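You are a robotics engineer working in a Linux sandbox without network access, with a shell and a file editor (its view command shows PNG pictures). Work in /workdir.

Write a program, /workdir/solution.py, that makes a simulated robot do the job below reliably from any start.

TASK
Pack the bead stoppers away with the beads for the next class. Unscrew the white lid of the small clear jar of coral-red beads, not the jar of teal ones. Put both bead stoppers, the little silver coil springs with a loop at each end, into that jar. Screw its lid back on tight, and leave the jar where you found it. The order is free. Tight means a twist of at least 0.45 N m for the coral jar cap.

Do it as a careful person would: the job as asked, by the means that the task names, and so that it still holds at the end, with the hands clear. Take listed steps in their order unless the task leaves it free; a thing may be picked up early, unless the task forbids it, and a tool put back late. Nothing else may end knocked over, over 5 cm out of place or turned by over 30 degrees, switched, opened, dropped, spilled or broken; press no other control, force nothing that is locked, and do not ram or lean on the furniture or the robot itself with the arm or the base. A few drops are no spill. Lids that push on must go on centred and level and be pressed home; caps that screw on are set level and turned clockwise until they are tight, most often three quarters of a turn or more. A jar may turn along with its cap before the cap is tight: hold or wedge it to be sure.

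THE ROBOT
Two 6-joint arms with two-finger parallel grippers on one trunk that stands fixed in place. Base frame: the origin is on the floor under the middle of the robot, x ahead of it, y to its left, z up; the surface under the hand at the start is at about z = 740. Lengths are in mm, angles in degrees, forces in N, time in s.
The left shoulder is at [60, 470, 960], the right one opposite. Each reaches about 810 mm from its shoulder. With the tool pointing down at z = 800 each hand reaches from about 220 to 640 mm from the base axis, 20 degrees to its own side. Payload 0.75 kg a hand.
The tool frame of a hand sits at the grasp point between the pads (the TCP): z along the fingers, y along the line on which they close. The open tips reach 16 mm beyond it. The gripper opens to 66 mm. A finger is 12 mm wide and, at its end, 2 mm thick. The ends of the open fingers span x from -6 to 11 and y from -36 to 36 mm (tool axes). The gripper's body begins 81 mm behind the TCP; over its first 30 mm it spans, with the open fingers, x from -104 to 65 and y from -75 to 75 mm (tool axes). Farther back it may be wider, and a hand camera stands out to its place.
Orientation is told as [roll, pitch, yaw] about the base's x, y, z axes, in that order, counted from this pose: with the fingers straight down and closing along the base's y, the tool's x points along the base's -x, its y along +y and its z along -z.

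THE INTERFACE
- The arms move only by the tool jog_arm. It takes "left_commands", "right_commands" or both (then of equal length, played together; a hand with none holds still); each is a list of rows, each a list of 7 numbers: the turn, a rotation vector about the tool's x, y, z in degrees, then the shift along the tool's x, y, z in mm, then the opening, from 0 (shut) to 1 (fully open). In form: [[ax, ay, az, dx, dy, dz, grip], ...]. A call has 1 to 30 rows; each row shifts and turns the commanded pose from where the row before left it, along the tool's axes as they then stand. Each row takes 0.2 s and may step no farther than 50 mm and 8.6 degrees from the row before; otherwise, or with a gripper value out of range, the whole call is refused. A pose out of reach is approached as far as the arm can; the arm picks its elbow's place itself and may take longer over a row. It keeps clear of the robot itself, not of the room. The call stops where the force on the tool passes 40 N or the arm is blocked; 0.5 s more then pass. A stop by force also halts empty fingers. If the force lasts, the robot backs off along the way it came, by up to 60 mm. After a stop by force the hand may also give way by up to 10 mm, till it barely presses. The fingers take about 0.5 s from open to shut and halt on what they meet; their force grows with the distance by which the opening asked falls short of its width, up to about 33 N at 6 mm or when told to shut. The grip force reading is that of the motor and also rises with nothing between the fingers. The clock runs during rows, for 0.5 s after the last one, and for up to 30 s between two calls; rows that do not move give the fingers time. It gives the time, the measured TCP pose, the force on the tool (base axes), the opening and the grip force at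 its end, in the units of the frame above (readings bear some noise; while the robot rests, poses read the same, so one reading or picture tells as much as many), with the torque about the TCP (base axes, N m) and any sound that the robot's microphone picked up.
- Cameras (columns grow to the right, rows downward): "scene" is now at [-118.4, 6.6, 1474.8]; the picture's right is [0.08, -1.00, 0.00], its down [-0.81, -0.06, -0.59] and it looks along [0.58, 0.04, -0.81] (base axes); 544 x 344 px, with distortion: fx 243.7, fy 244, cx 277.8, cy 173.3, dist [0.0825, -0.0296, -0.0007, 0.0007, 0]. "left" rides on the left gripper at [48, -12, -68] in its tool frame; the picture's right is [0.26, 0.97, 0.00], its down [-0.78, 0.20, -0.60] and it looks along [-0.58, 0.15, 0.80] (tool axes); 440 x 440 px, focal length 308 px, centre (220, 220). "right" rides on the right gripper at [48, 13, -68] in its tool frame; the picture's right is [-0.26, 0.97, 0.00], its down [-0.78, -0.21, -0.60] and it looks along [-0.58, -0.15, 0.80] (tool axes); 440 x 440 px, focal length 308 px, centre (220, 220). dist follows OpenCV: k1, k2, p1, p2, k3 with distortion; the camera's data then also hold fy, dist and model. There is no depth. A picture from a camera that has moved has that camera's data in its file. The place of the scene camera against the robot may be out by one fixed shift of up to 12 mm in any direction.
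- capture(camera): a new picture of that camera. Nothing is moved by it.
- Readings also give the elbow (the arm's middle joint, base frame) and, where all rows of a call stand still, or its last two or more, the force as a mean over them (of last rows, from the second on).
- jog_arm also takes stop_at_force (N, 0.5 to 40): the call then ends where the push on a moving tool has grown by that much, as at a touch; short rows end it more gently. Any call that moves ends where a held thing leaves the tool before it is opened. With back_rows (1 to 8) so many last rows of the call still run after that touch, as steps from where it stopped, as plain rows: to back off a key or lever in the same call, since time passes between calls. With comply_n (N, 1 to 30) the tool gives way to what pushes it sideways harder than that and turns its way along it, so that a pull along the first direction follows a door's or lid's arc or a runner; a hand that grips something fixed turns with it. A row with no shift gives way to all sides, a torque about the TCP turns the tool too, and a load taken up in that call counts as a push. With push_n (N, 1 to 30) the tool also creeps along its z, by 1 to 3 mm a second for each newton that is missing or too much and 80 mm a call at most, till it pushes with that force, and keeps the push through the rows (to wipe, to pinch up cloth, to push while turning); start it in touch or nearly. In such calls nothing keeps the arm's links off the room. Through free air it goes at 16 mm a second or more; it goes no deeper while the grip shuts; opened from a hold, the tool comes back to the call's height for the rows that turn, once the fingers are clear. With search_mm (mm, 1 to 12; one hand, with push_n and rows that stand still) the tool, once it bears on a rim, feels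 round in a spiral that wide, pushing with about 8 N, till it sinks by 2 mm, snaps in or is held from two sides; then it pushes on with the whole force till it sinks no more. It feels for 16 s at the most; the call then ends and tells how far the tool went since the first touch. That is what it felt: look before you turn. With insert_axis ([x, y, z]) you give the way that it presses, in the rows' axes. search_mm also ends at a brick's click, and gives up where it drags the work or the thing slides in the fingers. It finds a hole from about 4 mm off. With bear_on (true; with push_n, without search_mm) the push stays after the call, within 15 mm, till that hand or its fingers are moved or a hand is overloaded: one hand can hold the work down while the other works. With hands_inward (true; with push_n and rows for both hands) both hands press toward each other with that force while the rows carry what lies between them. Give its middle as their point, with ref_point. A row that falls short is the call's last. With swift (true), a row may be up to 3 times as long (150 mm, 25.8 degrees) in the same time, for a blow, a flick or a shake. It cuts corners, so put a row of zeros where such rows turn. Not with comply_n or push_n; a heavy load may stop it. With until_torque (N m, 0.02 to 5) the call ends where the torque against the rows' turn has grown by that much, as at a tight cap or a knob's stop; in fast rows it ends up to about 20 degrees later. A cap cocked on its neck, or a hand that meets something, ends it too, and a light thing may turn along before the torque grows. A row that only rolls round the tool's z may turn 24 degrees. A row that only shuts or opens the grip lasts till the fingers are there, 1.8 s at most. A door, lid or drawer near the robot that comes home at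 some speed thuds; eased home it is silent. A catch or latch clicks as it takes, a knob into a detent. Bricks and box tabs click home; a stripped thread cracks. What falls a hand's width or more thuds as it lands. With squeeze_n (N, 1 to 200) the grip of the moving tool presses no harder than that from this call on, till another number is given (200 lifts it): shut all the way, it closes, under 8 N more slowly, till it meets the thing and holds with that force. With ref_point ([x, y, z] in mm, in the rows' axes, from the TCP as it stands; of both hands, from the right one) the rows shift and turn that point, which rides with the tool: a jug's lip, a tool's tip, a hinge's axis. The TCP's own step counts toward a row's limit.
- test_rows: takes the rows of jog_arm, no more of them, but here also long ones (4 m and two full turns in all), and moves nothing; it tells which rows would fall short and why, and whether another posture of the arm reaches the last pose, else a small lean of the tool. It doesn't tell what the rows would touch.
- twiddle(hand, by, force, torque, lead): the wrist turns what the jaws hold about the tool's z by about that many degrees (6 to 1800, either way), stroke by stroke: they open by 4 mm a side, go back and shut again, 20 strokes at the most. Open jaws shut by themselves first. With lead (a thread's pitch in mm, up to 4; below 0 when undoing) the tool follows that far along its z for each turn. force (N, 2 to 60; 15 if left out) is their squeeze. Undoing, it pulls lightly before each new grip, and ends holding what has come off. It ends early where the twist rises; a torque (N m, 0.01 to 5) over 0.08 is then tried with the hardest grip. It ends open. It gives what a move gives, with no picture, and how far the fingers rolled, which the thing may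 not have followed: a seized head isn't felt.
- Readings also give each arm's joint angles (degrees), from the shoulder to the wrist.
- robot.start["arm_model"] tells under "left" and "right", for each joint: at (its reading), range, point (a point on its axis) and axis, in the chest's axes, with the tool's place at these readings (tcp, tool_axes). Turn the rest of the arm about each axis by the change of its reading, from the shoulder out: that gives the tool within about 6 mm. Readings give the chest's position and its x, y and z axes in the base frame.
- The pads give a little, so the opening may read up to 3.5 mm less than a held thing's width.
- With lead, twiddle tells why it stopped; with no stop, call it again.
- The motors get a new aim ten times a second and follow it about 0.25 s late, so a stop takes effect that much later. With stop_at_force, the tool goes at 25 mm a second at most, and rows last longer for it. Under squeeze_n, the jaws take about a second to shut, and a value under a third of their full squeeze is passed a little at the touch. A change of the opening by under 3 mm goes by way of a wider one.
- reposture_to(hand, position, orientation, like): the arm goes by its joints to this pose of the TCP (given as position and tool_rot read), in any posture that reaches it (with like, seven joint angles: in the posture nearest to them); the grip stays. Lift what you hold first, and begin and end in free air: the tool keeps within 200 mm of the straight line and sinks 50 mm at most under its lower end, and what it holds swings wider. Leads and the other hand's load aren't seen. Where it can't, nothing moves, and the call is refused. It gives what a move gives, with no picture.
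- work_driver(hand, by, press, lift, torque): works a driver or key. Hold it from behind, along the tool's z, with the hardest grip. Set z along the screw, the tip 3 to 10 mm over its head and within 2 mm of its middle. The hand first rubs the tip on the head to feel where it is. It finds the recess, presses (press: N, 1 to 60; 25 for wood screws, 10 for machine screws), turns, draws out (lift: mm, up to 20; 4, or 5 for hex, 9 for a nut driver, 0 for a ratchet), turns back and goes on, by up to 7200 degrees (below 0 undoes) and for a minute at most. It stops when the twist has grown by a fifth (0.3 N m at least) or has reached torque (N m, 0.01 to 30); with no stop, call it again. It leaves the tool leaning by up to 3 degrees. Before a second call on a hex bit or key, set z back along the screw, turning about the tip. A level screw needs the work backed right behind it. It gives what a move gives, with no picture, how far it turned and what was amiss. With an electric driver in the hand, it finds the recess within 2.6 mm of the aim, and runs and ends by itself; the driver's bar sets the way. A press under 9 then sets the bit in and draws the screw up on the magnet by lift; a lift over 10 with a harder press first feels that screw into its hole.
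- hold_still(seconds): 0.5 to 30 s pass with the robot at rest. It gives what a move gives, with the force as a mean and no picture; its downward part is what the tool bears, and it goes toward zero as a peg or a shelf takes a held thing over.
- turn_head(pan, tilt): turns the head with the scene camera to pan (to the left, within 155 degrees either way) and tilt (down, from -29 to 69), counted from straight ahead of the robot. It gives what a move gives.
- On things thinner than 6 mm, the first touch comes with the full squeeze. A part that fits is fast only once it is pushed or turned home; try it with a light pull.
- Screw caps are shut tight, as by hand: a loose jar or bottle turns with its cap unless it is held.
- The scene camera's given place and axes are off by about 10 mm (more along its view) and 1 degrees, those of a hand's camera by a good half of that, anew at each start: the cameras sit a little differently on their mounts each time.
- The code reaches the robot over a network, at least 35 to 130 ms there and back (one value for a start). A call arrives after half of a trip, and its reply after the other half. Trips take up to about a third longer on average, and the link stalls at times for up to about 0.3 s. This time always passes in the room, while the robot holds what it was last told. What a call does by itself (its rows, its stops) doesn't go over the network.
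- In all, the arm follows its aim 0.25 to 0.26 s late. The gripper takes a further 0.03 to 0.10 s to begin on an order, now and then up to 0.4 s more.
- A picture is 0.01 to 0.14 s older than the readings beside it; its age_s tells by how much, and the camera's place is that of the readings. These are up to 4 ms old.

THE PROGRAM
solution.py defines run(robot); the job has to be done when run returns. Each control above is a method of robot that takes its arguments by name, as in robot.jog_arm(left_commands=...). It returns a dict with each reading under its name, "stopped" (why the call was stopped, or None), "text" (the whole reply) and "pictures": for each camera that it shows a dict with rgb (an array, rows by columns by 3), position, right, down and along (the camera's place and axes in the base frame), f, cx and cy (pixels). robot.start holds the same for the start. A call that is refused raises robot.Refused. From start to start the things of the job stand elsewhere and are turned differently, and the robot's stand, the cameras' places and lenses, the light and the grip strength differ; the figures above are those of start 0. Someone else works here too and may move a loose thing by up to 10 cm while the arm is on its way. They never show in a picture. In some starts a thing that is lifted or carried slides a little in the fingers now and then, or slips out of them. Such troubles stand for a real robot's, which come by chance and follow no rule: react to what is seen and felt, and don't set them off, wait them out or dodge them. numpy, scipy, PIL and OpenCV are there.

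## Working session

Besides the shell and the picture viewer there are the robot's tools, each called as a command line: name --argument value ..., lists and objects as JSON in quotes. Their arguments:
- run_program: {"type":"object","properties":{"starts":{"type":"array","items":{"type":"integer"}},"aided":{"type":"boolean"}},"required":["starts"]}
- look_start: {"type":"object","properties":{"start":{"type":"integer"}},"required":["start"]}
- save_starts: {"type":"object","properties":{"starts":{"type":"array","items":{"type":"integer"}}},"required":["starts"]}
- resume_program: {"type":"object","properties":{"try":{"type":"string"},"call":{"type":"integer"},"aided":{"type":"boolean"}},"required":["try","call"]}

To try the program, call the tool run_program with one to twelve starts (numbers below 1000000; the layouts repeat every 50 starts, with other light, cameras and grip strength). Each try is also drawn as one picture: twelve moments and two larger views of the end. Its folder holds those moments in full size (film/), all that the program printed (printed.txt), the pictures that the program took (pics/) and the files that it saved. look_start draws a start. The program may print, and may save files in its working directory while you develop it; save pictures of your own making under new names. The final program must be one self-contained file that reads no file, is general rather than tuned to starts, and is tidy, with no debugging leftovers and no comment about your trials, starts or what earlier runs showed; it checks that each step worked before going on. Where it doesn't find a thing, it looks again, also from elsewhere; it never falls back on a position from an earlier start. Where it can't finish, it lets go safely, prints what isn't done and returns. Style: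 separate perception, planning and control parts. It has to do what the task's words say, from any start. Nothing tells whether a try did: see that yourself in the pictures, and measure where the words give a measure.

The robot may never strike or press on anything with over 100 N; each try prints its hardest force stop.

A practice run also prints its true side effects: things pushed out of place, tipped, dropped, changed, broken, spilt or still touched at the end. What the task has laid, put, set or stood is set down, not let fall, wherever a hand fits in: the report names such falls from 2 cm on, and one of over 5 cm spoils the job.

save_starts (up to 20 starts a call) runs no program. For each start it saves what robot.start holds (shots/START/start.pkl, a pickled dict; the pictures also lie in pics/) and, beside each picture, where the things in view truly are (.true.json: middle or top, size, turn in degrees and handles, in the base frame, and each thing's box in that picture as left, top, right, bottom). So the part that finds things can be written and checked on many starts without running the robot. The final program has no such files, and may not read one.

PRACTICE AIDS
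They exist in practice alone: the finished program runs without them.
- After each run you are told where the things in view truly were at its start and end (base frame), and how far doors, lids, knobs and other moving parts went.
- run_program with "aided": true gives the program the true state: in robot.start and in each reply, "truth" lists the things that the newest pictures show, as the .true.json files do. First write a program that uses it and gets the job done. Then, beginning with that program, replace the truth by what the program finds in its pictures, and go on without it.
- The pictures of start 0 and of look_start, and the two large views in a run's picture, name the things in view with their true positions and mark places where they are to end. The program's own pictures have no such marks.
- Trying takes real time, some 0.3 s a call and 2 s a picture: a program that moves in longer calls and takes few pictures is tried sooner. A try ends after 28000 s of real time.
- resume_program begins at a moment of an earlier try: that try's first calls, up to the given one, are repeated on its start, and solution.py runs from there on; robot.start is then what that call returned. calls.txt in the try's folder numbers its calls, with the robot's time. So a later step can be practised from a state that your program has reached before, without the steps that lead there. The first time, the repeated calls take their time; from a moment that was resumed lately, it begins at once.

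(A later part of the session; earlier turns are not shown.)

View /workdir/pics/a.png

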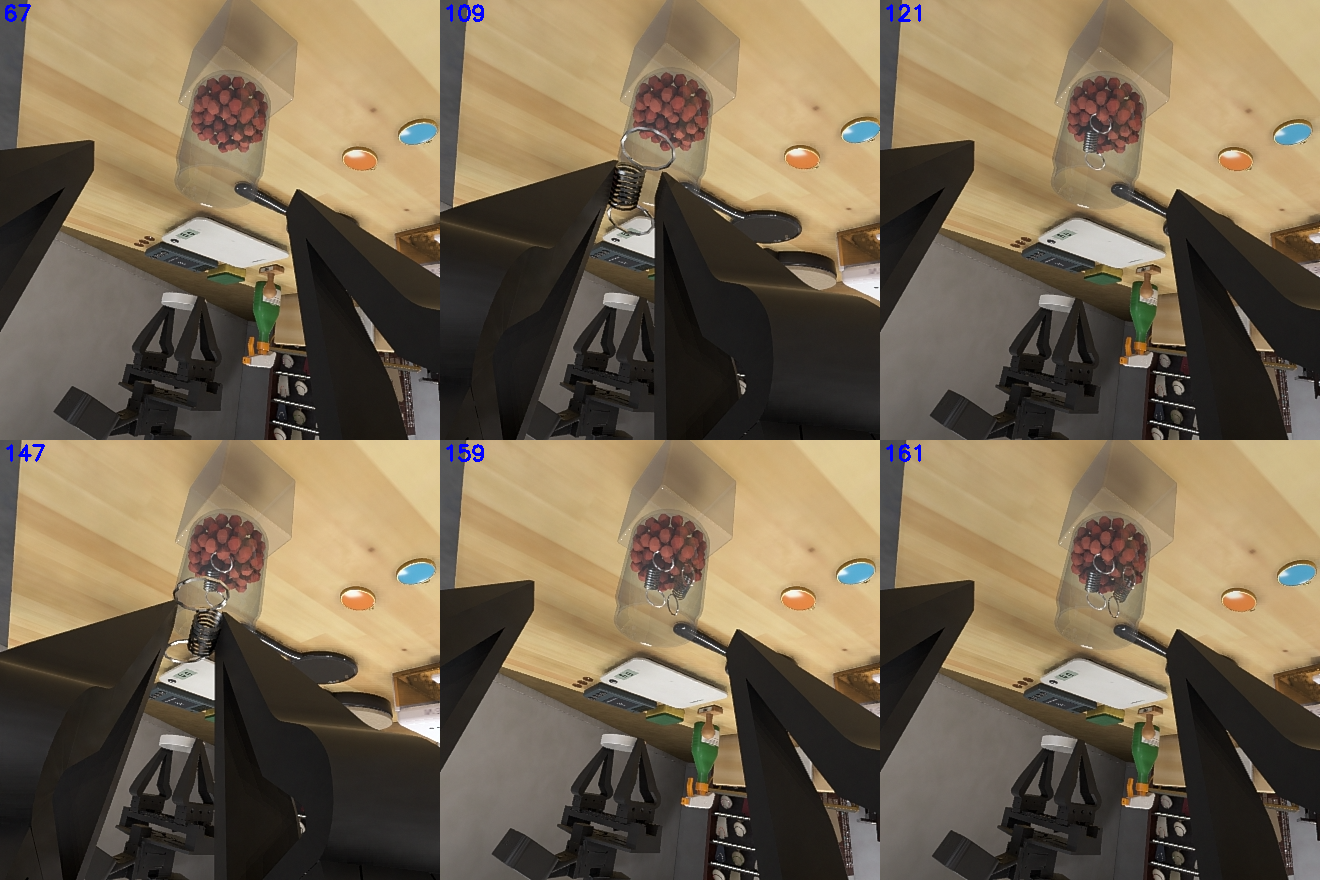

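View /workdir/pics/b.png

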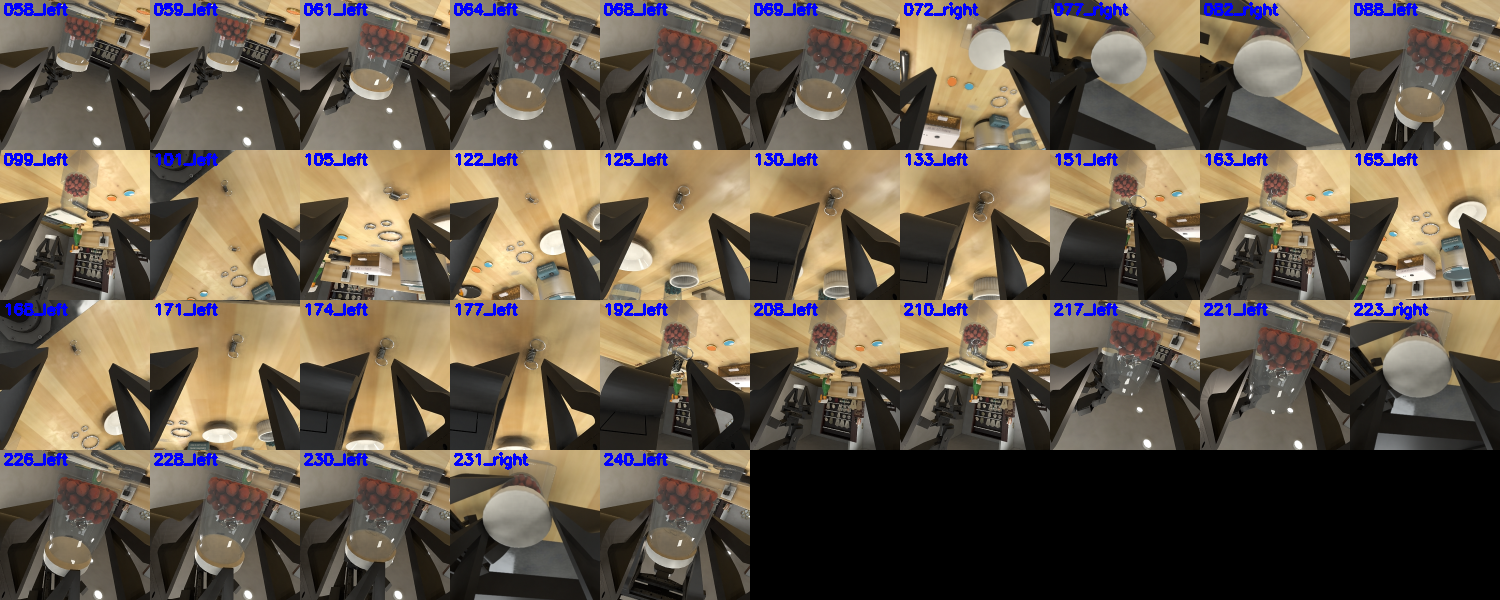

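run_program --starts '[300,302,303,304,305,307,309,310,311,312,313,315]'

```text
start 300: the program ran to its end; ended at 326 s after 185 calls; force stops 0; side effects: none; picture: runs/076_start300/film.png
truly, at the start (base frame, mm): coral bead jar middle [350.0, -150.0, 836.0], turned -90.0 degrees; spring bead stopper middle [418.0, 144.0, 745.0], turned 5.0 degrees; spring bead stopper middle [439.0, 37.0, 745.0], turned -92.0 degrees; coral jar cap middle [350.0, -150.0, 869.0], turned -90.0 degrees; acrylic block middle [350.0, -150.0, 770.0], turned -90.0 degrees; oval resin pendant middle [530.0, -170.0, 742.0], turned -90.0 degrees; silver band ring middle [500.0, 50.0, 742.0], turned -90.0 degrees; silver signet ring middle [500.0, 10.0, 744.0], turned -90.0 degrees; round resin pendant middle [530.0, -110.0, 742.0], turned -90.0 degrees; repair dish middle [540.0, 160.0, 752.0], turned -90.0 degrees; hand mirror middle [585.0, -315.0, 746.0], turned 0.0 degrees; silver bangle middle [570.0, 30.0, 743.0], turned -90.0 degrees; bead scale tare button middle [499.0, -565.0, 759.0], slid to -0.0 (shut 0.0, open 2.0); bead dish middle [515.0, 310.0, 757.0], turned -90.0 degrees
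truly, at the end (base frame, mm): coral bead jar middle [352.0, -151.0, 836.0], turned -90.0 degrees; spring bead stopper middle [350.0, -155.0, 834.0], turned -65.0 degrees; spring bead stopper middle [346.0, -147.0, 841.0], turned -70.0 degrees; coral jar cap middle [352.0, -151.0, 869.0], turned -30.0 degrees; acrylic block middle [350.0, -150.0, 770.0], turned -90.0 degrees; oval resin pendant middle [530.0, -170.0, 742.0], turned -90.0 degrees; round resin pendant middle [530.0, -110.0, 742.0], turned -90.0 degrees; silver bangle middle [570.0, 30.0, 743.0], turned -90.0 degrees; repair dish middle [540.0, 160.0, 752.0], turned -90.0 degrees; hand mirror middle [585.0, -315.0, 746.0], turned 0.0 degrees; bead dish middle [515.0, 310.0, 757.0], turned -90.0 degrees
truly, parts that move: bead scale tare button slides from 0 (shut) to 2 (open) mm: -0 at the start, -0 to -0 on the way, -0 at the end; 10 dollar key slides from 0 (shut) to 2 (open) mm: -0 at the start, -0 to -0 on the way, -0 at the end; cleaner start key slides from 0 (shut) to 2 (open) mm: -0 at the start, -0 to -0 on the way, -0 at the end; 25 dollar key slides from 0 (shut) to 2 (open) mm: -0 at the start, -0 to -0 on the way, -0 at the end; turntable key slides from 0 (shut) to 2 (open) mm: -0 at the start, -0 to -0 on the way, -0 at the end; lamp timer key slides from 0 (shut) to 2 (open) mm: -0 at the start, -0 to -0 on the way, -0 at the end; lamp tray slides from 0 (shut) to 100 (open) mm: 0 at the start, 0 to 0 on the way, 0 at the end; turntable plate turns from 0 (shut) to 360 (open) degrees: -0 at the start, -0 to -0 on the way, -0 at the end
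Both stoppers are in the jar and its lid is tight.

start 302: the program ran to its end; ended at 312 s after 186 calls; force stops 0; side effects: none; picture: runs/076_start302/film.png
truly, at the start (base frame, mm): coral bead jar middle [400.0, -100.0, 836.0], turned -90.0 degrees; spring bead stopper middle [402.0, 183.0, 745.0], turned -84.0 degrees; spring bead stopper middle [462.0, 120.0, 745.0], turned 61.0 degrees; coral jar cap middle [400.0, -100.0, 869.0], turned -90.0 degrees; acrylic block middle [400.0, -100.0, 770.0], turned -90.0 degrees; silver band ring middle [550.0, 100.0, 742.0], turned -90.0 degrees; silver signet ring middle [550.0, 60.0, 744.0], turned -90.0 degrees; round resin pendant middle [580.0, -60.0, 742.0], turned -90.0 degrees; oval resin pendant middle [580.0, -120.0, 742.0], turned -90.0 degrees
truly, at the end (base frame, mm): coral bead jar middle [400.0, -99.0, 836.0], turned -87.0 degrees; spring bead stopper middle [398.0, -104.0, 834.0], turned -63.0 degrees; spring bead stopper middle [408.0, -93.0, 837.0], turned 130.0 degrees; coral jar cap middle [400.0, -99.0, 869.0], turned -32.0 degrees; acrylic block middle [400.0, -100.0, 770.0], turned -90.0 degrees; oval resin pendant middle [580.0, -120.0, 742.0], turned -90.0 degrees; round resin pendant middle [580.0, -60.0, 742.0], turned -90.0 degrees; tool drawer middle [454.0, 142.0, 637.0], slid to 0.0 (shut 0.0, open 340.0); silver bangle middle [620.0, 80.0, 743.0], turned -90.0 degrees; repair dish middle [590.0, 210.0, 752.0], turned -90.0 degrees; hand mirror middle [635.0, -265.0, 746.0], turned 0.0 degrees; packing drawer middle [454.0, -387.0, 637.0], slid to 0.0 (shut 0.0, open 340.0); bead dish middle [565.0, 360.0, 757.0], turned -90.0 degrees
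truly, parts that move: packing drawer slides from 0 (shut) to 340 (open) mm: 0 at the start, 0 to 0 on the way, 0 at the end; turntable key slides from 0 (shut) to 2 (open) mm: -0 at the start, -0 to -0 on the way, -0 at the end; tool drawer slides from 0 (shut) to 340 (open) mm: 0 at the start, 0 to 0 on the way, 0 at the end; bead scale tare button slides from 0 (shut) to 2 (open) mm: -0 at the start, -0 to -0 on the way, -0 at the end; cleaner start key slides from 0 (shut) to 2 (open) mm: -0 at the start, -0 to -0 on the way, -0 at the end; 10 dollar key slides from 0 (shut) to 2 (open) mm: -0 at the start, -0 to -0 on the way, -0 at the end; lamp timer key slides from 0 (shut) to 2 (open) mm: -0 at the start, -0 to -0 on the way, -0 at the end; lamp tray slides from 0 (shut) to 100 (open) mm: 0 at the start, 0 to 0 on the way, 0 at the end
Both stoppers are in the jar and its lid is tight.

start 303: the program ran to its end; ended at 325 s after 198 calls; force stops 0; side effects: none; picture: runs/076_start303/film.png
truly, at the start (base frame, mm): coral bead jar middle [350.0, -150.0, 836.0], turned -90.0 degrees; spring bead stopper middle [283.0, 146.0, 745.0], turned -80.0 degrees; spring bead stopper middle [382.0, 174.0, 745.0], turned -154.0 degrees; coral jar cap middle [350.0, -150.0, 869.0], turned -90.0 degrees; acrylic block middle [350.0, -150.0, 770.0], turned -90.0 degrees; oval resin pendant middle [530.0, -170.0, 742.0], turned -90.0 degrees; round resin pendant middle [530.0, -110.0, 742.0], turned -90.0 degrees; silver signet ring middle [500.0, 10.0, 744.0], turned -90.0 degrees; hand mirror middle [585.0, -315.0, 746.0], turned 0.0 degrees; silver band ring middle [500.0, 50.0, 742.0], turned -90.0 degrees
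truly, at the end (base frame, mm): coral bead jar middle [348.0, -152.0, 836.0], turned -88.0 degrees; spring bead stopper middle [347.0, -156.0, 834.0], turned -63.0 degrees; spring bead stopper middle [350.0, -146.0, 837.0], turned 125.0 degrees; coral jar cap middle [348.0, -152.0, 869.0], turned -6.0 degrees; acrylic block middle [350.0, -150.0, 770.0], turned -90.0 degrees; oval resin pendant middle [530.0, -170.0, 742.0], turned -90.0 degrees; round resin pendant middle [530.0, -110.0, 742.0], turned -90.0 degrees; silver bangle middle [570.0, 30.0, 743.0], turned -90.0 degrees; repair dish middle [540.0, 160.0, 752.0], turned -90.0 degrees; hand mirror middle [585.0, -315.0, 746.0], turned 0.0 degrees; bead dish middle [515.0, 310.0, 757.0], turned -90.0 degrees
truly, parts that move: turntable key slides from 0 (shut) to 2 (open) mm: -0 at the start, -0 to -0 on the way, -0 at the end; lamp timer key slides from 0 (shut) to 2 (open) mm: -0 at the start, -0 to -0 on the way, -0 at the end; cleaner lid turns from 0 (shut) to 100 (open) degrees: -0 at the start, -0 to -0 on the way, -0 at the end; bead scale tare button slides from 0 (shut) to 2 (open) mm: -0 at the start, -0 to -0 on the way, -0 at the end; lamp tray slides from 0 (shut) to 100 (open) mm: 0 at the start, 0 to 0 on the way, 0 at the end; cleaner start key slides from 0 (shut) to 2 (open) mm: -0 at the start, -0 to -0 on the way, -0 at the end; turntable plate turns from 0 (shut) to 360 (open) degrees: -0 at the start, -0 to -0 on the way, -0 at the end
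Both stoppers are in the jar and its lid is tight.

start 304: the program ran to its end; ended at 352 s after 206 calls; force stops 0; side effects: none; picture: runs/076_start304/film.png
truly, at the start (base frame, mm): coral bead jar middle [450.0, -150.0, 836.0], turned -90.0 degrees; spring bead stopper middle [474.0, 100.0, 745.0], turned -90.0 degrees; spring bead stopper middle [527.0, 52.0, 745.0], turned -24.0 degrees; coral jar cap middle [450.0, -150.0, 869.0], turned -90.0 degrees; acrylic block middle [450.0, -150.0, 770.0], turned -90.0 degrees
truly, at the end (base frame, mm): coral bead jar middle [446.0, -149.0, 836.0], turned -84.0 degrees; spring bead stopper middle [448.0, -155.0, 837.0], turned 6.0 degrees; spring bead stopper middle [446.0, -137.0, 834.0], turned 59.0 degrees; coral jar cap middle [446.0, -149.0, 869.0], turned -29.0 degrees; acrylic block middle [450.0, -150.0, 770.0], turned -90.0 degrees; oval resin pendant middle [630.0, -170.0, 742.0], turned -90.0 degrees; round resin pendant middle [630.0, -110.0, 742.0], turned -90.0 degrees; tool drawer middle [504.0, 92.0, 637.0], slid to 0.0 (shut 0.0, open 340.0); silver bangle middle [670.0, 30.0, 743.0], turned -90.0 degrees; repair dish middle [640.0, 160.0, 752.0], turned -90.0 degrees; hand mirror middle [685.0, -315.0, 746.0], turned 0.0 degrees; packing drawer middle [504.0, -437.0, 637.0], slid to 0.0 (shut 0.0, open 340.0)
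truly, parts that move: 10 dollar key slides from 0 (shut) to 2 (open) mm: -0 at the start, -0 to -0 on the way, -0 at the end; packing drawer slides from 0 (shut) to 340 (open) mm: 0 at the start, 0 to 0 on the way, 0 at the end; tool drawer slides from 0 (shut) to 340 (open) mm: 0 at the start, 0 to 0 on the way, 0 at the end; cleaner start key slides from 0 (shut) to 2 (open) mm: -0 at the start, -0 to -0 on the way, -0 at the end; bead scale tare button slides from 0 (shut) to 2 (open) mm: -0 at the start, -0 to -0 on the way, -0 at the end; lamp timer key slides from 0 (shut) to 2 (open) mm: -0 at the start, -0 to -0 on the way, -0 at the end; lamp tray slides from 0 (shut) to 100 (open) mm: 0 at the start, 0 to 0 on the way, 0 at the end; turntable key slides from 0 (shut) to 2 (open) mm: -0 at the start, -0 to -0 on the way, -0 at the end
Both stoppers are in the jar and its lid is tight.

start 305: the program ran to its end; ended at 318 s after 182 calls; force stops 0; side effects: none; picture: runs/076_start305/film.png
truly, at the start (base frame, mm): coral bead jar middle [350.0, -150.0, 836.0], turned -90.0 degrees; spring bead stopper middle [286.0, 129.0, 745.0], turned -122.0 degrees; spring bead stopper middle [423.0, 85.0, 745.0], turned -12.0 degrees; coral jar cap middle [350.0, -150.0, 869.0], turned -90.0 degrees; acrylic block middle [350.0, -150.0, 770.0], turned -90.0 degrees; oval resin pendant middle [530.0, -170.0, 742.0], turned -90.0 degrees; round resin pendant middle [530.0, -110.0, 742.0], turned -90.0 degrees; hand mirror middle [585.0, -315.0, 746.0], turned 0.0 degrees; silver band ring middle [500.0, 50.0, 742.0], turned -90.0 degrees; silver signet ring middle [500.0, 10.0, 744.0], turned -90.0 degrees; repair dish middle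 [540.0, 160.0, 752.0], turned -90.0 degrees; bead scale tare button middle [499.0, -565.0, 759.0], slid to -0.0 (shut 0.0, open 2.0)
truly, at the end (base frame, mm): coral bead jar middle [346.0, -152.0, 836.0], turned -91.0 degrees; spring bead stopper middle [344.0, -157.0, 834.0], turned -65.0 degrees; spring bead stopper middle [352.0, -147.0, 836.0], turned -44.0 degrees; coral jar cap middle [346.0, -152.0, 869.0], turned -33.0 degrees; acrylic block middle [350.0, -150.0, 770.0], turned -90.0 degrees; oval resin pendant middle [530.0, -170.0, 742.0], turned -90.0 degrees; round resin pendant middle [530.0, -110.0, 742.0], turned -90.0 degrees; silver bangle middle [570.0, 30.0, 743.0], turned -90.0 degrees; repair dish middle [540.0, 160.0, 752.0], turned -90.0 degrees; hand mirror middle [585.0, -315.0, 746.0], turned 0.0 degrees
truly, parts that move: bead scale tare button slides from 0 (shut) to 2 (open) mm: -0 at the start, -0 to -0 on the way, -0 at the end; 10 dollar key slides from 0 (shut) to 2 (open) mm: -0 at the start, -0 to -0 on the way, -0 at the end; 25 dollar key slides from 0 (shut) to 2 (open) mm: -0 at the start, -0 to -0 on the way, -0 at the end; turntable key slides from 0 (shut) to 2 (open) mm: -0 at the start, -0 to -0 on the way, -0 at the end; lamp timer key slides from 0 (shut) to 2 (open) mm: -0 at the start, -0 to -0 on the way, -0 at the end; lamp tray slides from 0 (shut) to 100 (open) mm: 0 at the start, 0 to 0 on the way, 0 at the end; cleaner start key slides from 0 (shut) to 2 (open) mm: -0 at the start, -0 to -0 on the way, -0 at the end; turntable plate turns from 0 (shut) to 360 (open) degrees: -0 at the start, -0 to -0 on the way, -0 at the end
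Both stoppers are in the jar and its lid is tight.

start 307: the program ran to its end; ended at 298 s after 173 calls; force stops 0; side effects: none; picture: runs/076_start307/film.png
truly, at the start (base frame, mm): coral bead jar middle [350.0, -100.0, 836.0], turned -90.0 degrees; spring bead stopper middle [342.0, 193.0, 745.0], turned -175.0 degrees; spring bead stopper middle [407.0, 224.0, 745.0], turned -70.0 degrees; coral jar cap middle [350.0, -100.0, 869.0], turned -90.0 degrees; acrylic block middle [350.0, -100.0, 770.0], turned -90.0 degrees; silver band ring middle [500.0, 100.0, 742.0], turned -90.0 degrees; silver signet ring middle [500.0, 60.0, 744.0], turned -90.0 degrees; repair dish middle [540.0, 210.0, 752.0], turned -90.0 degrees; silver bangle middle [570.0, 80.0, 743.0], turned -90.0 degrees; bead dish middle [515.0, 360.0, 757.0], turned -90.0 degrees; round resin pendant middle [530.0, -60.0, 742.0], turned -90.0 degrees; cleaner start key middle [664.0, 144.0, 783.0], slid to -0.0 (shut 0.0, open 2.0); teal jar cap middle [600.0, 400.0, 809.0], turned -90.0 degrees
truly, at the end (base frame, mm): coral bead jar middle [350.0, -98.0, 836.0], turned -90.0 degrees; spring bead stopper middle [336.0, -97.0, 837.0], turned 32.0 degrees; spring bead stopper middle [352.0, -100.0, 835.0], turned -99.0 degrees; coral jar cap middle [350.0, -98.0, 869.0], turned -23.0 degrees; acrylic block middle [350.0, -100.0, 770.0], turned -90.0 degrees; oval resin pendant middle [530.0, -120.0, 742.0], turned -90.0 degrees; round resin pendant middle [530.0, -60.0, 742.0], turned -90.0 degrees; silver bangle middle [570.0, 80.0, 743.0], turned -90.0 degrees; repair dish middle [540.0, 210.0, 752.0], turned -90.0 degrees; hand mirror middle [585.0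, -265.0, 746.0], turned 0.0 degrees; bead dish middle [515.0, 360.0, 757.0], turned -90.0 degrees
truly, parts that move: cleaner start key slides from 0 (shut) to 2 (open) mm: -0 at the start, -0 to -0 on the way, -0 at the end; bead scale tare button slides from 0 (shut) to 2 (open) mm: -0 at the start, -0 to -0 on the way, -0 at the end; lamp timer key slides from 0 (shut) to 2 (open) mm: -0 at the start, -0 to -0 on the way, -0 at the end; lamp tray slides from 0 (shut) to 100 (open) mm: 0 at the start, 0 to 0 on the way, 0 at the end; turntable plate turns from 0 (shut) to 360 (open) degrees: -0 at the start, -0 to -0 on the way, -0 at the end; 25 dollar key slides from 0 (shut) to 2 (open) mm: -0 at the start, -0 to -0 on the way, -0 at the end; 50 dollar key slides from 0 (shut) to 2 (open) mm: -0 at the start, -0 to -0 on the way, -0 at the end; turntable key slides from 0 (shut) to 2 (open) mm: -0 at the start, -0 to -0 on the way, -0 at the end
Both stoppers are in the jar and its lid is tight.

start 309: the program ran to its end; ended at 283 s after 166 calls; force stops 0; side effects: none; picture: runs/076_start309/film.png
truly, at the start (base frame, mm): coral bead jar middle [400.0, -150.0, 836.0], turned -90.0 degrees; spring bead stopper middle [373.0, 159.0, 745.0], turned -7.0 degrees; spring bead stopper middle [455.0, 160.0, 745.0], turned -15.0 degrees; coral jar cap middle [400.0, -150.0, 869.0], turned -90.0 degrees; acrylic block middle [400.0, -150.0, 770.0], turned -90.0 degrees; silver band ring middle [550.0, 50.0, 742.0], turned -90.0 degrees; silver signet ring middle [550.0, 10.0, 744.0], turned -90.0 degrees; repair dish middle [590.0, 160.0, 752.0], turned -90.0 degrees; bead dish middle [565.0, 310.0, 757.0], turned -90.0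 degrees; silver bangle middle [620.0, 30.0, 743.0], turned -90.0 degrees; tool drawer middle [454.0, 92.0, 637.0], slid to 0.0 (shut 0.0, open 340.0)
truly, at the end (base frame, mm): coral bead jar middle [403.0, -150.0, 836.0], turned -90.0 degrees; spring bead stopper middle [400.0, -155.0, 835.0], turned -67.0 degrees; spring bead stopper middle [407.0, -143.0, 837.0], turned -66.0 degrees; coral jar cap middle [403.0, -150.0, 869.0], turned -33.0 degrees; acrylic block middle [400.0, -150.0, 770.0], turned -90.0 degrees; oval resin pendant middle [580.0, -170.0, 742.0], turned -90.0 degrees; round resin pendant middle [580.0, -110.0, 742.0], turned -90.0 degrees; tool drawer middle [454.0, 92.0, 637.0], slid to 0.0 (shut 0.0, open 340.0); silver bangle middle [620.0, 30.0, 743.0], turned -90.0 degrees; repair dish middle [590.0, 160.0, 752.0], turned -90.0 degrees; hand mirror middle [635.0, -315.0, 746.0], turned 0.0 degrees; packing drawer middle [454.0, -437.0, 637.0], slid to 0.0 (shut 0.0, open 340.0)
truly, parts that move: tool drawer slides from 0 (shut) to 340 (open) mm: 0 at the start, 0 to 0 on the way, 0 at the end; packing drawer slides from 0 (shut) to 340 (open) mm: 0 at the start, 0 to 0 on the way, 0 at the end; bead scale tare button slides from 0 (shut) to 2 (open) mm: -0 at the start, -0 to -0 on the way, -0 at the end; lamp timer key slides from 0 (shut) to 2 (open) mm: -0 at the start, -0 to -0 on the way, -0 at the end; lamp tray slides from 0 (shut) to 100 (open) mm: 0 at the start, 0 to 0 on the way, 0 at the end; cleaner start key slides from 0 (shut) to 2 (open) mm: -0 at the start, -0 to -0 on the way, -0 at the end; turntable key slides from 0 (shut) to 2 (open) mm: -0 at the start, -0 to -0 on the way, -0 at the end
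Both stoppers are in the jar and its lid is tight.

start 310: the program ran to its end; ended at 299 s after 180 calls; force stops 0; side effects: none; picture: runs/076_start310/film.png
truly, at the start (base frame, mm): coral bead jar middle [400.0, -150.0, 836.0], turned -90.0 degrees; spring bead stopper middle [428.0, 42.0, 745.0], turned 76.0 degrees; spring bead stopper middle [468.0, 32.0, 745.0], turned 105.0 degrees; coral jar cap middle [400.0, -150.0, 869.0], turned -90.0 degrees; acrylic block middle [400.0, -150.0, 770.0], turned -90.0 degrees; oval resin pendant middle [580.0, -170.0, 742.0], turned -90.0 degrees; silver band ring middle [550.0, 50.0, 742.0], turned -90.0 degrees; silver signet ring middle [550.0, 10.0, 744.0], turned -90.0 degrees; round resin pendant middle [580.0, -110.0, 742.0], turned -90.0 degrees; repair dish middle [590.0, 160.0, 752.0], turned -90.0 degrees
truly, at the end (base frame, mm): coral bead jar middle [398.0, -152.0, 836.0], turned -86.0 degrees; spring bead stopper middle [399.0, -155.0, 836.0], turned 111.0 degrees; spring bead stopper middle [411.0, -148.0, 837.0], turned 109.0 degrees; coral jar cap middle [398.0, -152.0, 869.0], turned -24.0 degrees; acrylic block middle [400.0, -150.0, 770.0], turned -90.0 degrees; oval resin pendant middle [580.0, -170.0, 742.0], turned -90.0 degrees; round resin pendant middle [580.0, -110.0, 742.0], turned -90.0 degrees; tool drawer middle [454.0, 92.0, 637.0], slid to 0.0 (shut 0.0, open 340.0); silver bangle middle [620.0, 30.0, 743.0], turned -90.0 degrees; repair dish middle [590.0, 160.0, 752.0], turned -90.0 degrees; hand mirror middle [635.0, -315.0, 746.0], turned 0.0 degrees; packing drawer middle [454.0, -437.0, 637.0], slid to 0.0 (shut 0.0, open 340.0)
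truly, parts that move: packing drawer slides from 0 (shut) to 340 (open) mm: 0 at the start, 0 to 0 on the way, 0 at the end; tool drawer slides from 0 (shut) to 340 (open) mm: 0 at the start, 0 to 0 on the way, 0 at the end; cleaner start key slides from 0 (shut) to 2 (open) mm: -0 at the start, -0 to -0 on the way, -0 at the end; bead scale tare button slides from 0 (shut) to 2 (open) mm: -0 at the start, -0 to -0 on the way, -0 at the end; lamp timer key slides from 0 (shut) to 2 (open) mm: -0 at the start, -0 to -0 on the way, -0 at the end; lamp tray slides from 0 (shut) to 100 (open) mm: 0 at the start, 0 to 0 on the way, 0 at the end; turntable key slides from 0 (shut) to 2 (open) mm: -0 at the start, -0 to -0 on the way, -0 at the end; turntable plate turns from 0 (shut) to 360 (open) degrees: -0 at the start, -0 to -0 on the way, -0 at the end
Both stoppers are in the jar and its lid is tight.

start 311: the program ran to its end; ended at 315 s after 190 calls; force stops 0; side effects: none; picture: runs/076_start311/film.png
truly, at the start (base frame, mm): coral bead jar middle [400.0, -150.0, 836.0], turned -90.0 degrees; spring bead stopper middle [275.0, 61.0, 745.0], turned -76.0 degrees; spring bead stopper middle [439.0, 105.0, 745.0], turned -30.0 degrees; coral jar cap middle [400.0, -150.0, 869.0], turned -90.0 degrees; acrylic block middle [400.0, -150.0, 770.0], turned -90.0 degrees; oval resin pendant middle [580.0, -170.0, 742.0], turned -90.0 degrees; round resin pendant middle [580.0, -110.0, 742.0], turned -90.0 degrees; silver band ring middle [550.0, 50.0, 742.0], turned -90.0 degrees; silver signet ring middle [550.0, 10.0, 744.0], turned -90.0 degrees; hand mirror middle [635.0, -315.0, 746.0], turned 0.0 degrees; repair dish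 middle [590.0, 160.0, 752.0], turned -90.0 degrees
truly, at the end (base frame, mm): coral bead jar middle [401.0, -148.0, 836.0], turned -89.0 degrees; spring bead stopper middle [403.0, -149.0, 839.0], turned -45.0 degrees; spring bead stopper middle [395.0, -154.0, 834.0], turned -59.0 degrees; coral jar cap middle [401.0, -148.0, 869.0], turned -28.0 degrees; acrylic block middle [400.0, -150.0, 770.0], turned -90.0 degrees; oval resin pendant middle [580.0, -170.0, 742.0], turned -90.0 degrees; round resin pendant middle [580.0, -110.0, 742.0], turned -90.0 degrees; tool drawer middle [454.0, 92.0, 637.0], slid to 0.0 (shut 0.0, open 340.0); silver bangle middle [620.0, 30.0, 743.0], turned -90.0 degrees; repair dish middle [590.0, 160.0, 752.0], turned -90.0 degrees; hand mirror middle [635.0, -315.0, 746.0], turned 0.0 degrees; packing drawer middle [454.0, -437.0, 637.0], slid to 0.0 (shut 0.0, open 340.0)
truly, parts that move: bead scale tare button slides from 0 (shut) to 2 (open) mm: -0 at the start, -0 to -0 on the way, -0 at the end; 10 dollar key slides from 0 (shut) to 2 (open) mm: -0 at the start, -0 to -0 on the way, -0 at the end; packing drawer slides from 0 (shut) to 340 (open) mm: 0 at the start, 0 to 0 on the way, 0 at the end; 25 dollar key slides from 0 (shut) to 2 (open) mm: -0 at the start, -0 to -0 on the way, -0 at the end; tool drawer slides from 0 (shut) to 340 (open) mm: 0 at the start, 0 to 0 on the way, 0 at the end; lamp timer key slides from 0 (shut) to 2 (open) mm: -0 at the start, -0 to -0 on the way, -0 at the end; lamp tray slides from 0 (shut) to 100 (open) mm: 0 at the start, 0 to 0 on the way, 0 at the end; cleaner start key slides from 0 (shut) to 2 (open) mm: -0 at the start, -0 to -0 on the way, -0 at the end
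Both stoppers are in the jar and its lid is tight.

start 312: the program ran to its end; ended at 292 s after 174 calls; force stops 0; side effects: none; picture: runs/076_start312/film.png
truly, at the start (base frame, mm): coral bead jar middle [400.0, -150.0, 836.0], turned -90.0 degrees; spring bead stopper middle [308.0, 176.0, 745.0], turned 69.0 degrees; spring bead stopper middle [414.0, 117.0, 745.0], turned 151.0 degrees; coral jar cap middle [400.0, -150.0, 869.0], turned -90.0 degrees; acrylic block middle [400.0, -150.0, 770.0], turned -90.0 degrees; silver band ring middle [550.0, 50.0, 742.0], turned -90.0 degrees; repair dish middle [590.0, 160.0, 752.0], turned -90.0 degrees; silver signet ring middle [550.0, 10.0, 744.0], turned -90.0 degrees; bead dish middle [565.0, 310.0, 757.0], turned -90.0 degrees; tool drawer middle [454.0, 92.0, 637.0], slid to 0.0 (shut 0.0, open 340.0); silver bangle middle [620.0, 30.0, 743.0], turned -90.0 degrees
truly, at the end (base frame, mm): coral bead jar middle [396.0, -150.0, 836.0], turned -86.0 degrees; spring bead stopper middle [389.0, -157.0, 835.0], turned 128.0 degrees; spring bead stopper middle [399.0, -152.0, 835.0], turned 129.0 degrees; coral jar cap middle [396.0, -150.0, 869.0], turned -30.0 degrees; acrylic block middle [400.0, -150.0, 770.0], turned -90.0 degrees; oval resin pendant middle [580.0, -170.0, 742.0], turned -90.0 degrees; round resin pendant middle [580.0, -110.0, 742.0], turned -90.0 degrees; tool drawer middle [454.0, 92.0, 637.0], slid to 0.0 (shut 0.0, open 340.0); silver bangle middle [620.0, 30.0, 743.0], turned -90.0 degrees; repair dish middle [590.0, 160.0, 752.0], turned -90.0 degrees; hand mirror middle [635.0, -315.0, 746.0], turned 0.0 degrees; packing drawer middle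 [454.0, -437.0, 637.0], slid to 0.0 (shut 0.0, open 340.0)
truly, parts that move: tool drawer slides from 0 (shut) to 340 (open) mm: 0 at the start, 0 to 0 on the way, 0 at the end; bead scale tare button slides from 0 (shut) to 2 (open) mm: -0 at the start, -0 to -0 on the way, -0 at the end; packing drawer slides from 0 (shut) to 340 (open) mm: 0 at the start, 0 to 0 on the way, 0 at the end; lamp timer key slides from 0 (shut) to 2 (open) mm: -0 at the start, -0 to -0 on the way, -0 at the end; lamp tray slides from 0 (shut) to 100 (open) mm: 0 at the start, 0 to 0 on the way, 0 at the end; cleaner start key slides from 0 (shut) to 2 (open) mm: -0 at the start, -0 to -0 on the way, -0 at the end; turntable key slides from 0 (shut) to 2 (open) mm: -0 at the start, -0 to -0 on the way, -0 at the end; 10 dollar key slides from 0 (shut) to 2 (open) mm: -0 at the start, -0 to -0 on the way, -0 at the end
Both stoppers are in the jar and its lid is tight.

start 313: the program ran to its end; ended at 339 s after 195 calls; force stops 0; side effects: none; picture: runs/076_start313/film.png
truly, at the start (base frame, mm): coral bead jar middle [350.0, -100.0, 836.0], turned -90.0 degrees; spring bead stopper middle [301.0, 216.0, 745.0], turned -14.0 degrees; spring bead stopper middle [390.0, 143.0, 745.0], turned 115.0 degrees; coral jar cap middle [350.0, -100.0, 869.0], turned -90.0 degrees; acrylic block middle [350.0, -100.0, 770.0], turned -90.0 degrees; silver band ring middle [500.0, 100.0, 742.0], turned -90.0 degrees; silver signet ring middle [500.0, 60.0, 744.0], turned -90.0 degrees; repair dish middle [540.0, 210.0, 752.0], turned -90.0 degrees; silver bangle middle [570.0, 80.0, 743.0], turned -90.0 degrees; oval resin pendant middle [530.0, -120.0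, 742.0], turned -90.0 degrees; round resin pendant middle [530.0, -60.0, 742.0], turned -90.0 degrees; bead dish middle [515.0, 360.0, 757.0], turned -90.0 degrees; cleaner start key middle [664.0, 144.0, 783.0], slid to -0.0 (shut 0.0, open 2.0); teal jar cap middle [600.0, 400.0, 809.0], turned -90.0 degrees
truly, at the end (base frame, mm): coral bead jar middle [349.0, -100.0, 836.0], turned -91.0 degrees; spring bead stopper middle [336.0, -108.0, 833.0], turned -69.0 degrees; spring bead stopper middle [353.0, -102.0, 836.0], turned 114.0 degrees; coral jar cap middle [349.0, -100.0, 869.0], turned -25.0 degrees; acrylic block middle [350.0, -100.0, 770.0], turned -90.0 degrees; oval resin pendant middle [530.0, -120.0, 742.0], turned -90.0 degrees; round resin pendant middle [530.0, -60.0, 742.0], turned -90.0 degrees; silver bangle middle [570.0, 80.0, 743.0], turned -90.0 degrees; repair dish middle [540.0, 210.0, 752.0], turned -90.0 degrees; hand mirror middle [585.0, -265.0, 746.0], turned 0.0 degrees; bead dish middle [515.0, 360.0, 757.0], turned -90.0 degrees
truly, parts that move: cleaner start key slides from 0 (shut) to 2 (open) mm: -0 at the start, -0 to -0 on the way, -0 at the end; bead scale tare button slides from 0 (shut) to 2 (open) mm: -0 at the start, -0 to -0 on the way, -0 at the end; turntable key slides from 0 (shut) to 2 (open) mm: -0 at the start, -0 to -0 on the way, -0 at the end; 10 dollar key slides from 0 (shut) to 2 (open) mm: -0 at the start, -0 to -0 on the way, -0 at the end; lamp timer key slides from 0 (shut) to 2 (open) mm: -0 at the start, -0 to -0 on the way, -0 at the end; 25 dollar key slides from 0 (shut) to 2 (open) mm: -0 at the start, -0 to -0 on the way, -0 at the end; lamp tray slides from 0 (shut) to 100 (open)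 mm: 0 at the start, 0 to 0 on the way, 0 at the end; turntable plate turns from 0 (shut) to 360 (open) degrees: -0 at the start, -0 to -0 on the way, -0 at the end
Both stoppers are in the jar and its lid is tight.

start 315: the program ran to its end; ended at 324 s after 193 calls; force stops 0; side effects: none; picture: runs/076_start315/film.png
truly, at the start (base frame, mm): coral bead jar middle [400.0, -100.0, 836.0], turned -90.0 degrees; spring bead stopper middle [351.0, 234.0, 745.0], turned -6.0 degrees; spring bead stopper middle [421.0, 141.0, 745.0], turned 39.0 degrees; coral jar cap middle [400.0, -100.0, 869.0], turned -90.0 degrees; acrylic block middle [400.0, -100.0, 770.0], turned -90.0 degrees; silver band ring middle [550.0, 100.0, 742.0], turned -90.0 degrees; silver signet ring middle [550.0, 60.0, 744.0], turned -90.0 degrees; oval resin pendant middle [580.0, -120.0, 742.0], turned -90.0 degrees; round resin pendant middle [580.0, -60.0, 742.0], turned -90.0 degrees
truly, at the end (base frame, mm): coral bead jar middle [396.0, -102.0, 836.0], turned -84.0 degrees; spring bead stopper middle [395.0, -106.0, 834.0], turned -58.0 degrees; spring bead stopper middle [390.0, -100.0, 842.0], turned -49.0 degrees; coral jar cap middle [396.0, -102.0, 869.0], turned -25.0 degrees; acrylic block middle [400.0, -100.0, 770.0], turned -90.0 degrees; oval resin pendant middle [580.0, -120.0, 742.0], turned -90.0 degrees; round resin pendant middle [580.0, -60.0, 742.0], turned -90.0 degrees; tool drawer middle [454.0, 142.0, 637.0], slid to 0.0 (shut 0.0, open 340.0); silver bangle middle [620.0, 80.0, 743.0], turned -90.0 degrees; repair dish middle [590.0, 210.0, 752.0], turned -90.0 degrees; hand mirror middle [635.0, -265.0, 746.0],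 turned 0.0 degrees; packing drawer middle [454.0, -387.0, 637.0], slid to 0.0 (shut 0.0, open 340.0)
truly, parts that move: packing drawer slides from 0 (shut) to 340 (open) mm: 0 at the start, 0 to 0 on the way, 0 at the end; turntable key slides from 0 (shut) to 2 (open) mm: -0 at the start, -0 to -0 on the way, -0 at the end; tool drawer slides from 0 (shut) to 340 (open) mm: 0 at the start, 0 to 0 on the way, 0 at the end; bead scale tare button slides from 0 (shut) to 2 (open) mm: -0 at the start, -0 to -0 on the way, -0 at the end; cleaner start key slides from 0 (shut) to 2 (open) mm: -0 at the start, -0 to -0 on the way, -0 at the end; 10 dollar key slides from 0 (shut) to 2 (open) mm: -0 at the start, -0 to -0 on the way, -0 at the end; lamp timer key slides from 0 (shut) to 2 (open) mm: -0 at the start, -0 to -0 on the way, -0 at the end; lamp tray slides from 0 (shut) to 100 (open) mm: 0 at the start, 0 to 0 on the way, 0 at the end
Both stoppers are in the jar and its lid is tight.
```

```bash
cd /workdir && md5sum solution.py final_v16.py && for d in runs/076_start*; do echo -n "$d $(grep -c reposture_to $d/calls.txt) "; ls $d/pics/*.png | wc -l; done; ls runs/076_start303; tail -32 runs/076_start303/calls.txt | cut -c1-260
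```

```text
404b183056d2899691df3665b90dc439  solution.py
404b183056d2899691df3665b90dc439  final_v16.py
runs/076_start300 4 47
runs/076_start302 4 45
runs/076_start303 4 47
runs/076_start304 4 47
runs/076_start305 4 44
runs/076_start307 4 43
runs/076_start309 4 43
runs/076_start310 4 44
runs/076_start311 4 44
runs/076_start312 4 45
runs/076_start313 4 47
runs/076_start315 4 49
calls.txt
film
film.png
pics
printed.txt
solution.py
167 282.7 s capture
168 284.4 s jog_arm
169 285.8 s jog_arm
170 287.2 s jog_arm
171 288.9 s jog_arm
172 295.0 s jog_arm
173 298.3 s jog_arm
174 299.1 s jog_arm
175 299.8 s jog_arm
176 300.6 s jog_arm
177 301.4 s jog_arm
178 302.1 s jog_arm
179 302.2 s capture
180 303.2 s jog_arm
181 304.0 s jog_arm
182 304.8 s jog_arm
183 305.5 s jog_arm
184 306.3 s jog_arm
185 307.1 s jog_arm
186 307.8 s jog_arm
187 308.6 s jog_arm
188 309.3 s jog_arm
189 310.1 s jog_arm
190 311.3 s jog_arm
191 313.2 s jog_arm
192 314.4 s jog_arm
193 316.8 s jog_arm
194 318.7 s jog_arm
195 318.8 s capture
196 320.1 s jog_arm
197 322.9 s jog_arm
198 324.5 s jog_arm
```

```bash
cd /workdir && grep -n -i "tight\|torque\|twist" solution.py | cut -c1-170; sed -n 385,470p src/50_task.py
```

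```text
6:degrees, torques in N m.
969:    def twist(self):
970:        """The torque against a clockwise turn, as seen from above."""
971:        return self.read("ft_torque")[2]
1194:TIGHT_TORQUE, TORQUE_MARGIN = 0.45, 0.15        # the margin is for the wrist's friction, which grows with the load
1195:SNUG_TORQUE, AIMED_TORQUE = 0.3, 0.76
1536:        """Turn the wrist back to its end and lift the lid. If that wasn't enough, go on with a light twist only."""
1539:        for most_torque in (3.0, 0.4, 0.4):
1540:            right.roll(-ROLL_RANGE - right.joints[5], THREAD_PITCH, until_torque=most_torque)
1614:        """Turn the lid clockwise until it is tight; tells whether it went down straight."""
1623:                stopped = right.roll(min(room, free), THREAD_PITCH, until_torque=0.35)
1624:                drag = drag if stopped else np.clip(right.twist, 0.08, 0.3)
1626:                stopped = right.roll(room, THREAD_PITCH, pace=3, until_torque=0.25)
1627:            if stopped and self.tighten(SNUG_TORQUE, drag) > SNUG_TORQUE:
1630:                if self.tighten(AIMED_TORQUE, drag) > TIGHT_TORQUE + TORQUE_MARGIN:
1631:                    self.lid_state = "tight"
1633:                self.lid_state, turned = "shut, but not tight", turned + THREAD_TURN / 2
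1637:    def tighten(self, aim, drag):
1638:        """Wind the wrist up degree by degree until the torque reaches aim or grows no more; gives the greatest torque
1641:        twists, peak, steps_since_peak = [0.0, 0.0], 0.0, 0
1642:        while peak <= aim and steps_since_peak < 8 and len(twists) < 40 and right.joints[5] < ROLL_RANGE + 5:
1644:            twists.append(right.twist - drag)
1645:            torque = np.mean(twists[-3:])
1646:            peak, steps_since_peak = (torque, 0) if torque > peak else (peak, steps_since_peak + 1)
1909:        things = [] if self.jar.lid_state == "tight" else [f"the lid is {self.jar.lid_state}"]
1923:    print(f"Not done: {'; '.join(undone)}." if undone else "Both stoppers are in the jar and its lid is tight.")
    def seat_lid(self):
        """Bring the lid over the jar, line it up by the left camera and set it on the neck."""
        right = self.right
        centre = self.top.recall(self.drift)
        if np.linalg.norm(right.pose.p - centre) > 60:
            over = Pose(centre + UP * 35, facing(right.kinematics, centre, 90))
            right.swing_joints(np.r_[right.kinematics.posture(right.as_read(over))[:5], -ROLL_RANGE])
        in_hand = self.lid_in_hand()
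        right.settle(plan_lid_grip(right.pose, Lid(centre + UP * 15), in_hand), 2, step=8)
        for search_width in (3.0, 4.5, 6.0, 8.0):
            if self.lower_lid(self.line_up_lid(in_hand), search_width):
                break
            right.move(right.pose.shifted(UP * 8), step=3)
            self.note_seat(self.left.pose.outward(self.seat.centre))
        else:
            raise Failure("the lid doesn't sit on the neck")
        self.lid_state = "loose"
        in_hand = self.lid_in_hand()
        if np.linalg.norm(in_hand.centre[:2]) > 2.5 or angle_between(in_hand.axis, LID_IN_HAND.axis) > 4:
            right.roll(20, THREAD_PITCH)
            self.regrip_lid(-ROLL_RANGE)

    def line_up_lid(self, in_hand):
        """Bring the lid level and 11 mm over its closed place; gives the shift that is still missing."""
        right = self.right
        for tries_left in reversed(range(5)):
            self.check_lid_held()
            goal, lid = self.lid_over_seat(11)
            miss = goal.centre - lid.centre
            if not tries_left or np.linalg.norm(miss[:2]) < 0.9 and angle_between(lid.axis, goal.axis) < 1.5:
                return miss
            target = Lid(right.pose.outward(in_hand.centre) + miss, goal.axis)
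            right.settle(plan_lid_grip(right.pose, target, Lid(in_hand.centre, right.pose.R.T @ lid.axis)), 0.9, step=5)

    def lower_lid(self, miss, search_width):
        """Lower the lined-up lid, feeling round if it lands on the rim; tells whether it sits on the neck."""
        right = self.right
        right.move(right.pose.shifted(miss - UP * 11), step=2, pressing=True)
        if self.lid_lies_at(SEATED_HEIGHT, 2.0):
            return True
        self.check_lid_held()
        right.feel_round(search_width, push=7.0)
        return self.lid_lies_at(SEATED_HEIGHT, 2.0)

    def screw_on(self):
        """Turn the lid clockwise until it is tight; tells whether it went down straight."""
        right = self.right
        turned, drag = 0.0, 0.2
        while turned < 2.5 * THREAD_TURN:
            if right.joints[5] > ROLL_RANGE - 35:
                self.regrip_lid(-ROLL_RANGE)
            start = right.joints[5]
            room, free = ROLL_RANGE - 25 - start, THREAD_TURN - 50 - turned
            if free > 10:
                stopped = right.roll(min(room, free), THREAD_PITCH, until_torque=0.35)
                drag = drag if stopped else np.clip(right.twist, 0.08, 0.3)
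            else:
                stopped = right.roll(room, THREAD_PITCH, pace=3, until_torque=0.25)
            if stopped and self.tighten(SNUG_TORQUE, drag) > SNUG_TORQUE:
                if not self.lid_lies_at(0, 2.0):
                    return False
                if self.tighten(AIMED_TORQUE, drag) > TIGHT_TORQUE + TORQUE_MARGIN:
                    self.lid_state = "tight"
                    return True
                self.lid_state, turned = "shut, but not tight", turned + THREAD_TURN / 2
            turned += max(right.joints[5] - start, 10)
        return self.lid_state != "loose"

    def tighten(self, aim, drag):
        """Wind the wrist up degree by degree until the torque reaches aim or grows no more; gives the greatest torque
        beyond the wrist's own drag. The lid moves in jerks, so only the mean over three steps counts."""
        right = self.right
        twists, peak, steps_since_peak = [0.0, 0.0], 0.0, 0
        while peak <= aim and steps_since_peak < 8 and len(twists) < 40 and right.joints[5] < ROLL_RANGE + 5:
            right.roll(1.0)
            twists.append(right.twist - drag)
            torque = np.mean(twists[-3:])
            peak, steps_since_peak = (torque, 0) if torque > peak else (peak, steps_since_peak + 1)
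        return peak

    def put_home(self):
        """Let go of the closed jar, and set it back if it has strayed from where it was found."""
        right = self.right
        self.let_go_of_lid(25)
        self.unclasp()
        for _ in range(3):
```

```bash
cd /workdir && cat > dev/probe_tight.py <<'EOF'
def cap(robot):
    r = robot.capture(camera="scene")
    t = r.get("truth") or []
    out = {}
    for th in t:
        n = th.get("name", "")
        if "coral" in n:
            out[n] = {k: v for k, v in th.items() if "turn" in k}
    r = robot.capture(camera="left")
    for th in r.get("truth") or []:
        n = th.get("name", "")
        if "coral" in n:
            out[n] = {k: v for k, v in th.items() if "turn" in k}
    return out

def run(robot):
    s = robot.start
    print("at resume: twist", s["right_ft_torque"][2], "wrist", s["right_joint angles"][-1], cap(robot))
    for i in range(1, 41):
        r = robot.jog_arm(right_commands=[[0, 0, -1.5, 0, 0, 0, 0.0]])
        print(i, "twist", r["right_ft_torque"][2], "wrist", r["right_joint angles"][-1], cap(robot) if i % 4 == 0 else "")
EOF
cp dev/probe_tight.py solution.py; grep -n "def play" -A22 final_v16.py | head -60; grep -n "def shut\b\|def shut(" -A8 final_v16.py
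```

```text
1010:    def play(self, rows, **options):
1011-        """Run rows; gives the reason if they ended early."""
1012-        for first in range(0, len(rows), self.ROWS):
1013-            batch = np.array(rows[first:first + self.ROWS], float).tolist()
1014-            reply = self.rig.call("jog_arm", **{f"{self.side}_commands": batch}, **options)
1015-            stopped = reply["stopped"] or next((key for key in reply if "out of reach" in key), None)
1016-            if stopped:
1017-                self._guess_aim(self.read_pose)
1018-                return stopped
1019-        return None
1020-
1021-    def _guess_aim(self, pose):
1022-        self.aim = pose
1023-        if self.sag_when_sure is None:
1024-            self.sag_when_sure = self.sag
1025-
1026-    def renew_aim(self):
1027-        """After a touch or a stop the commanded pose is only roughly known. In free air, set it anew."""
1028-        if self.sag_when_sure is not None:
1029-            with contextlib.suppress(self.rig.robot.Refused):
1030-                self.reposture(self.joints)
1031-
1032-    def _aim_at(self, joints):
```

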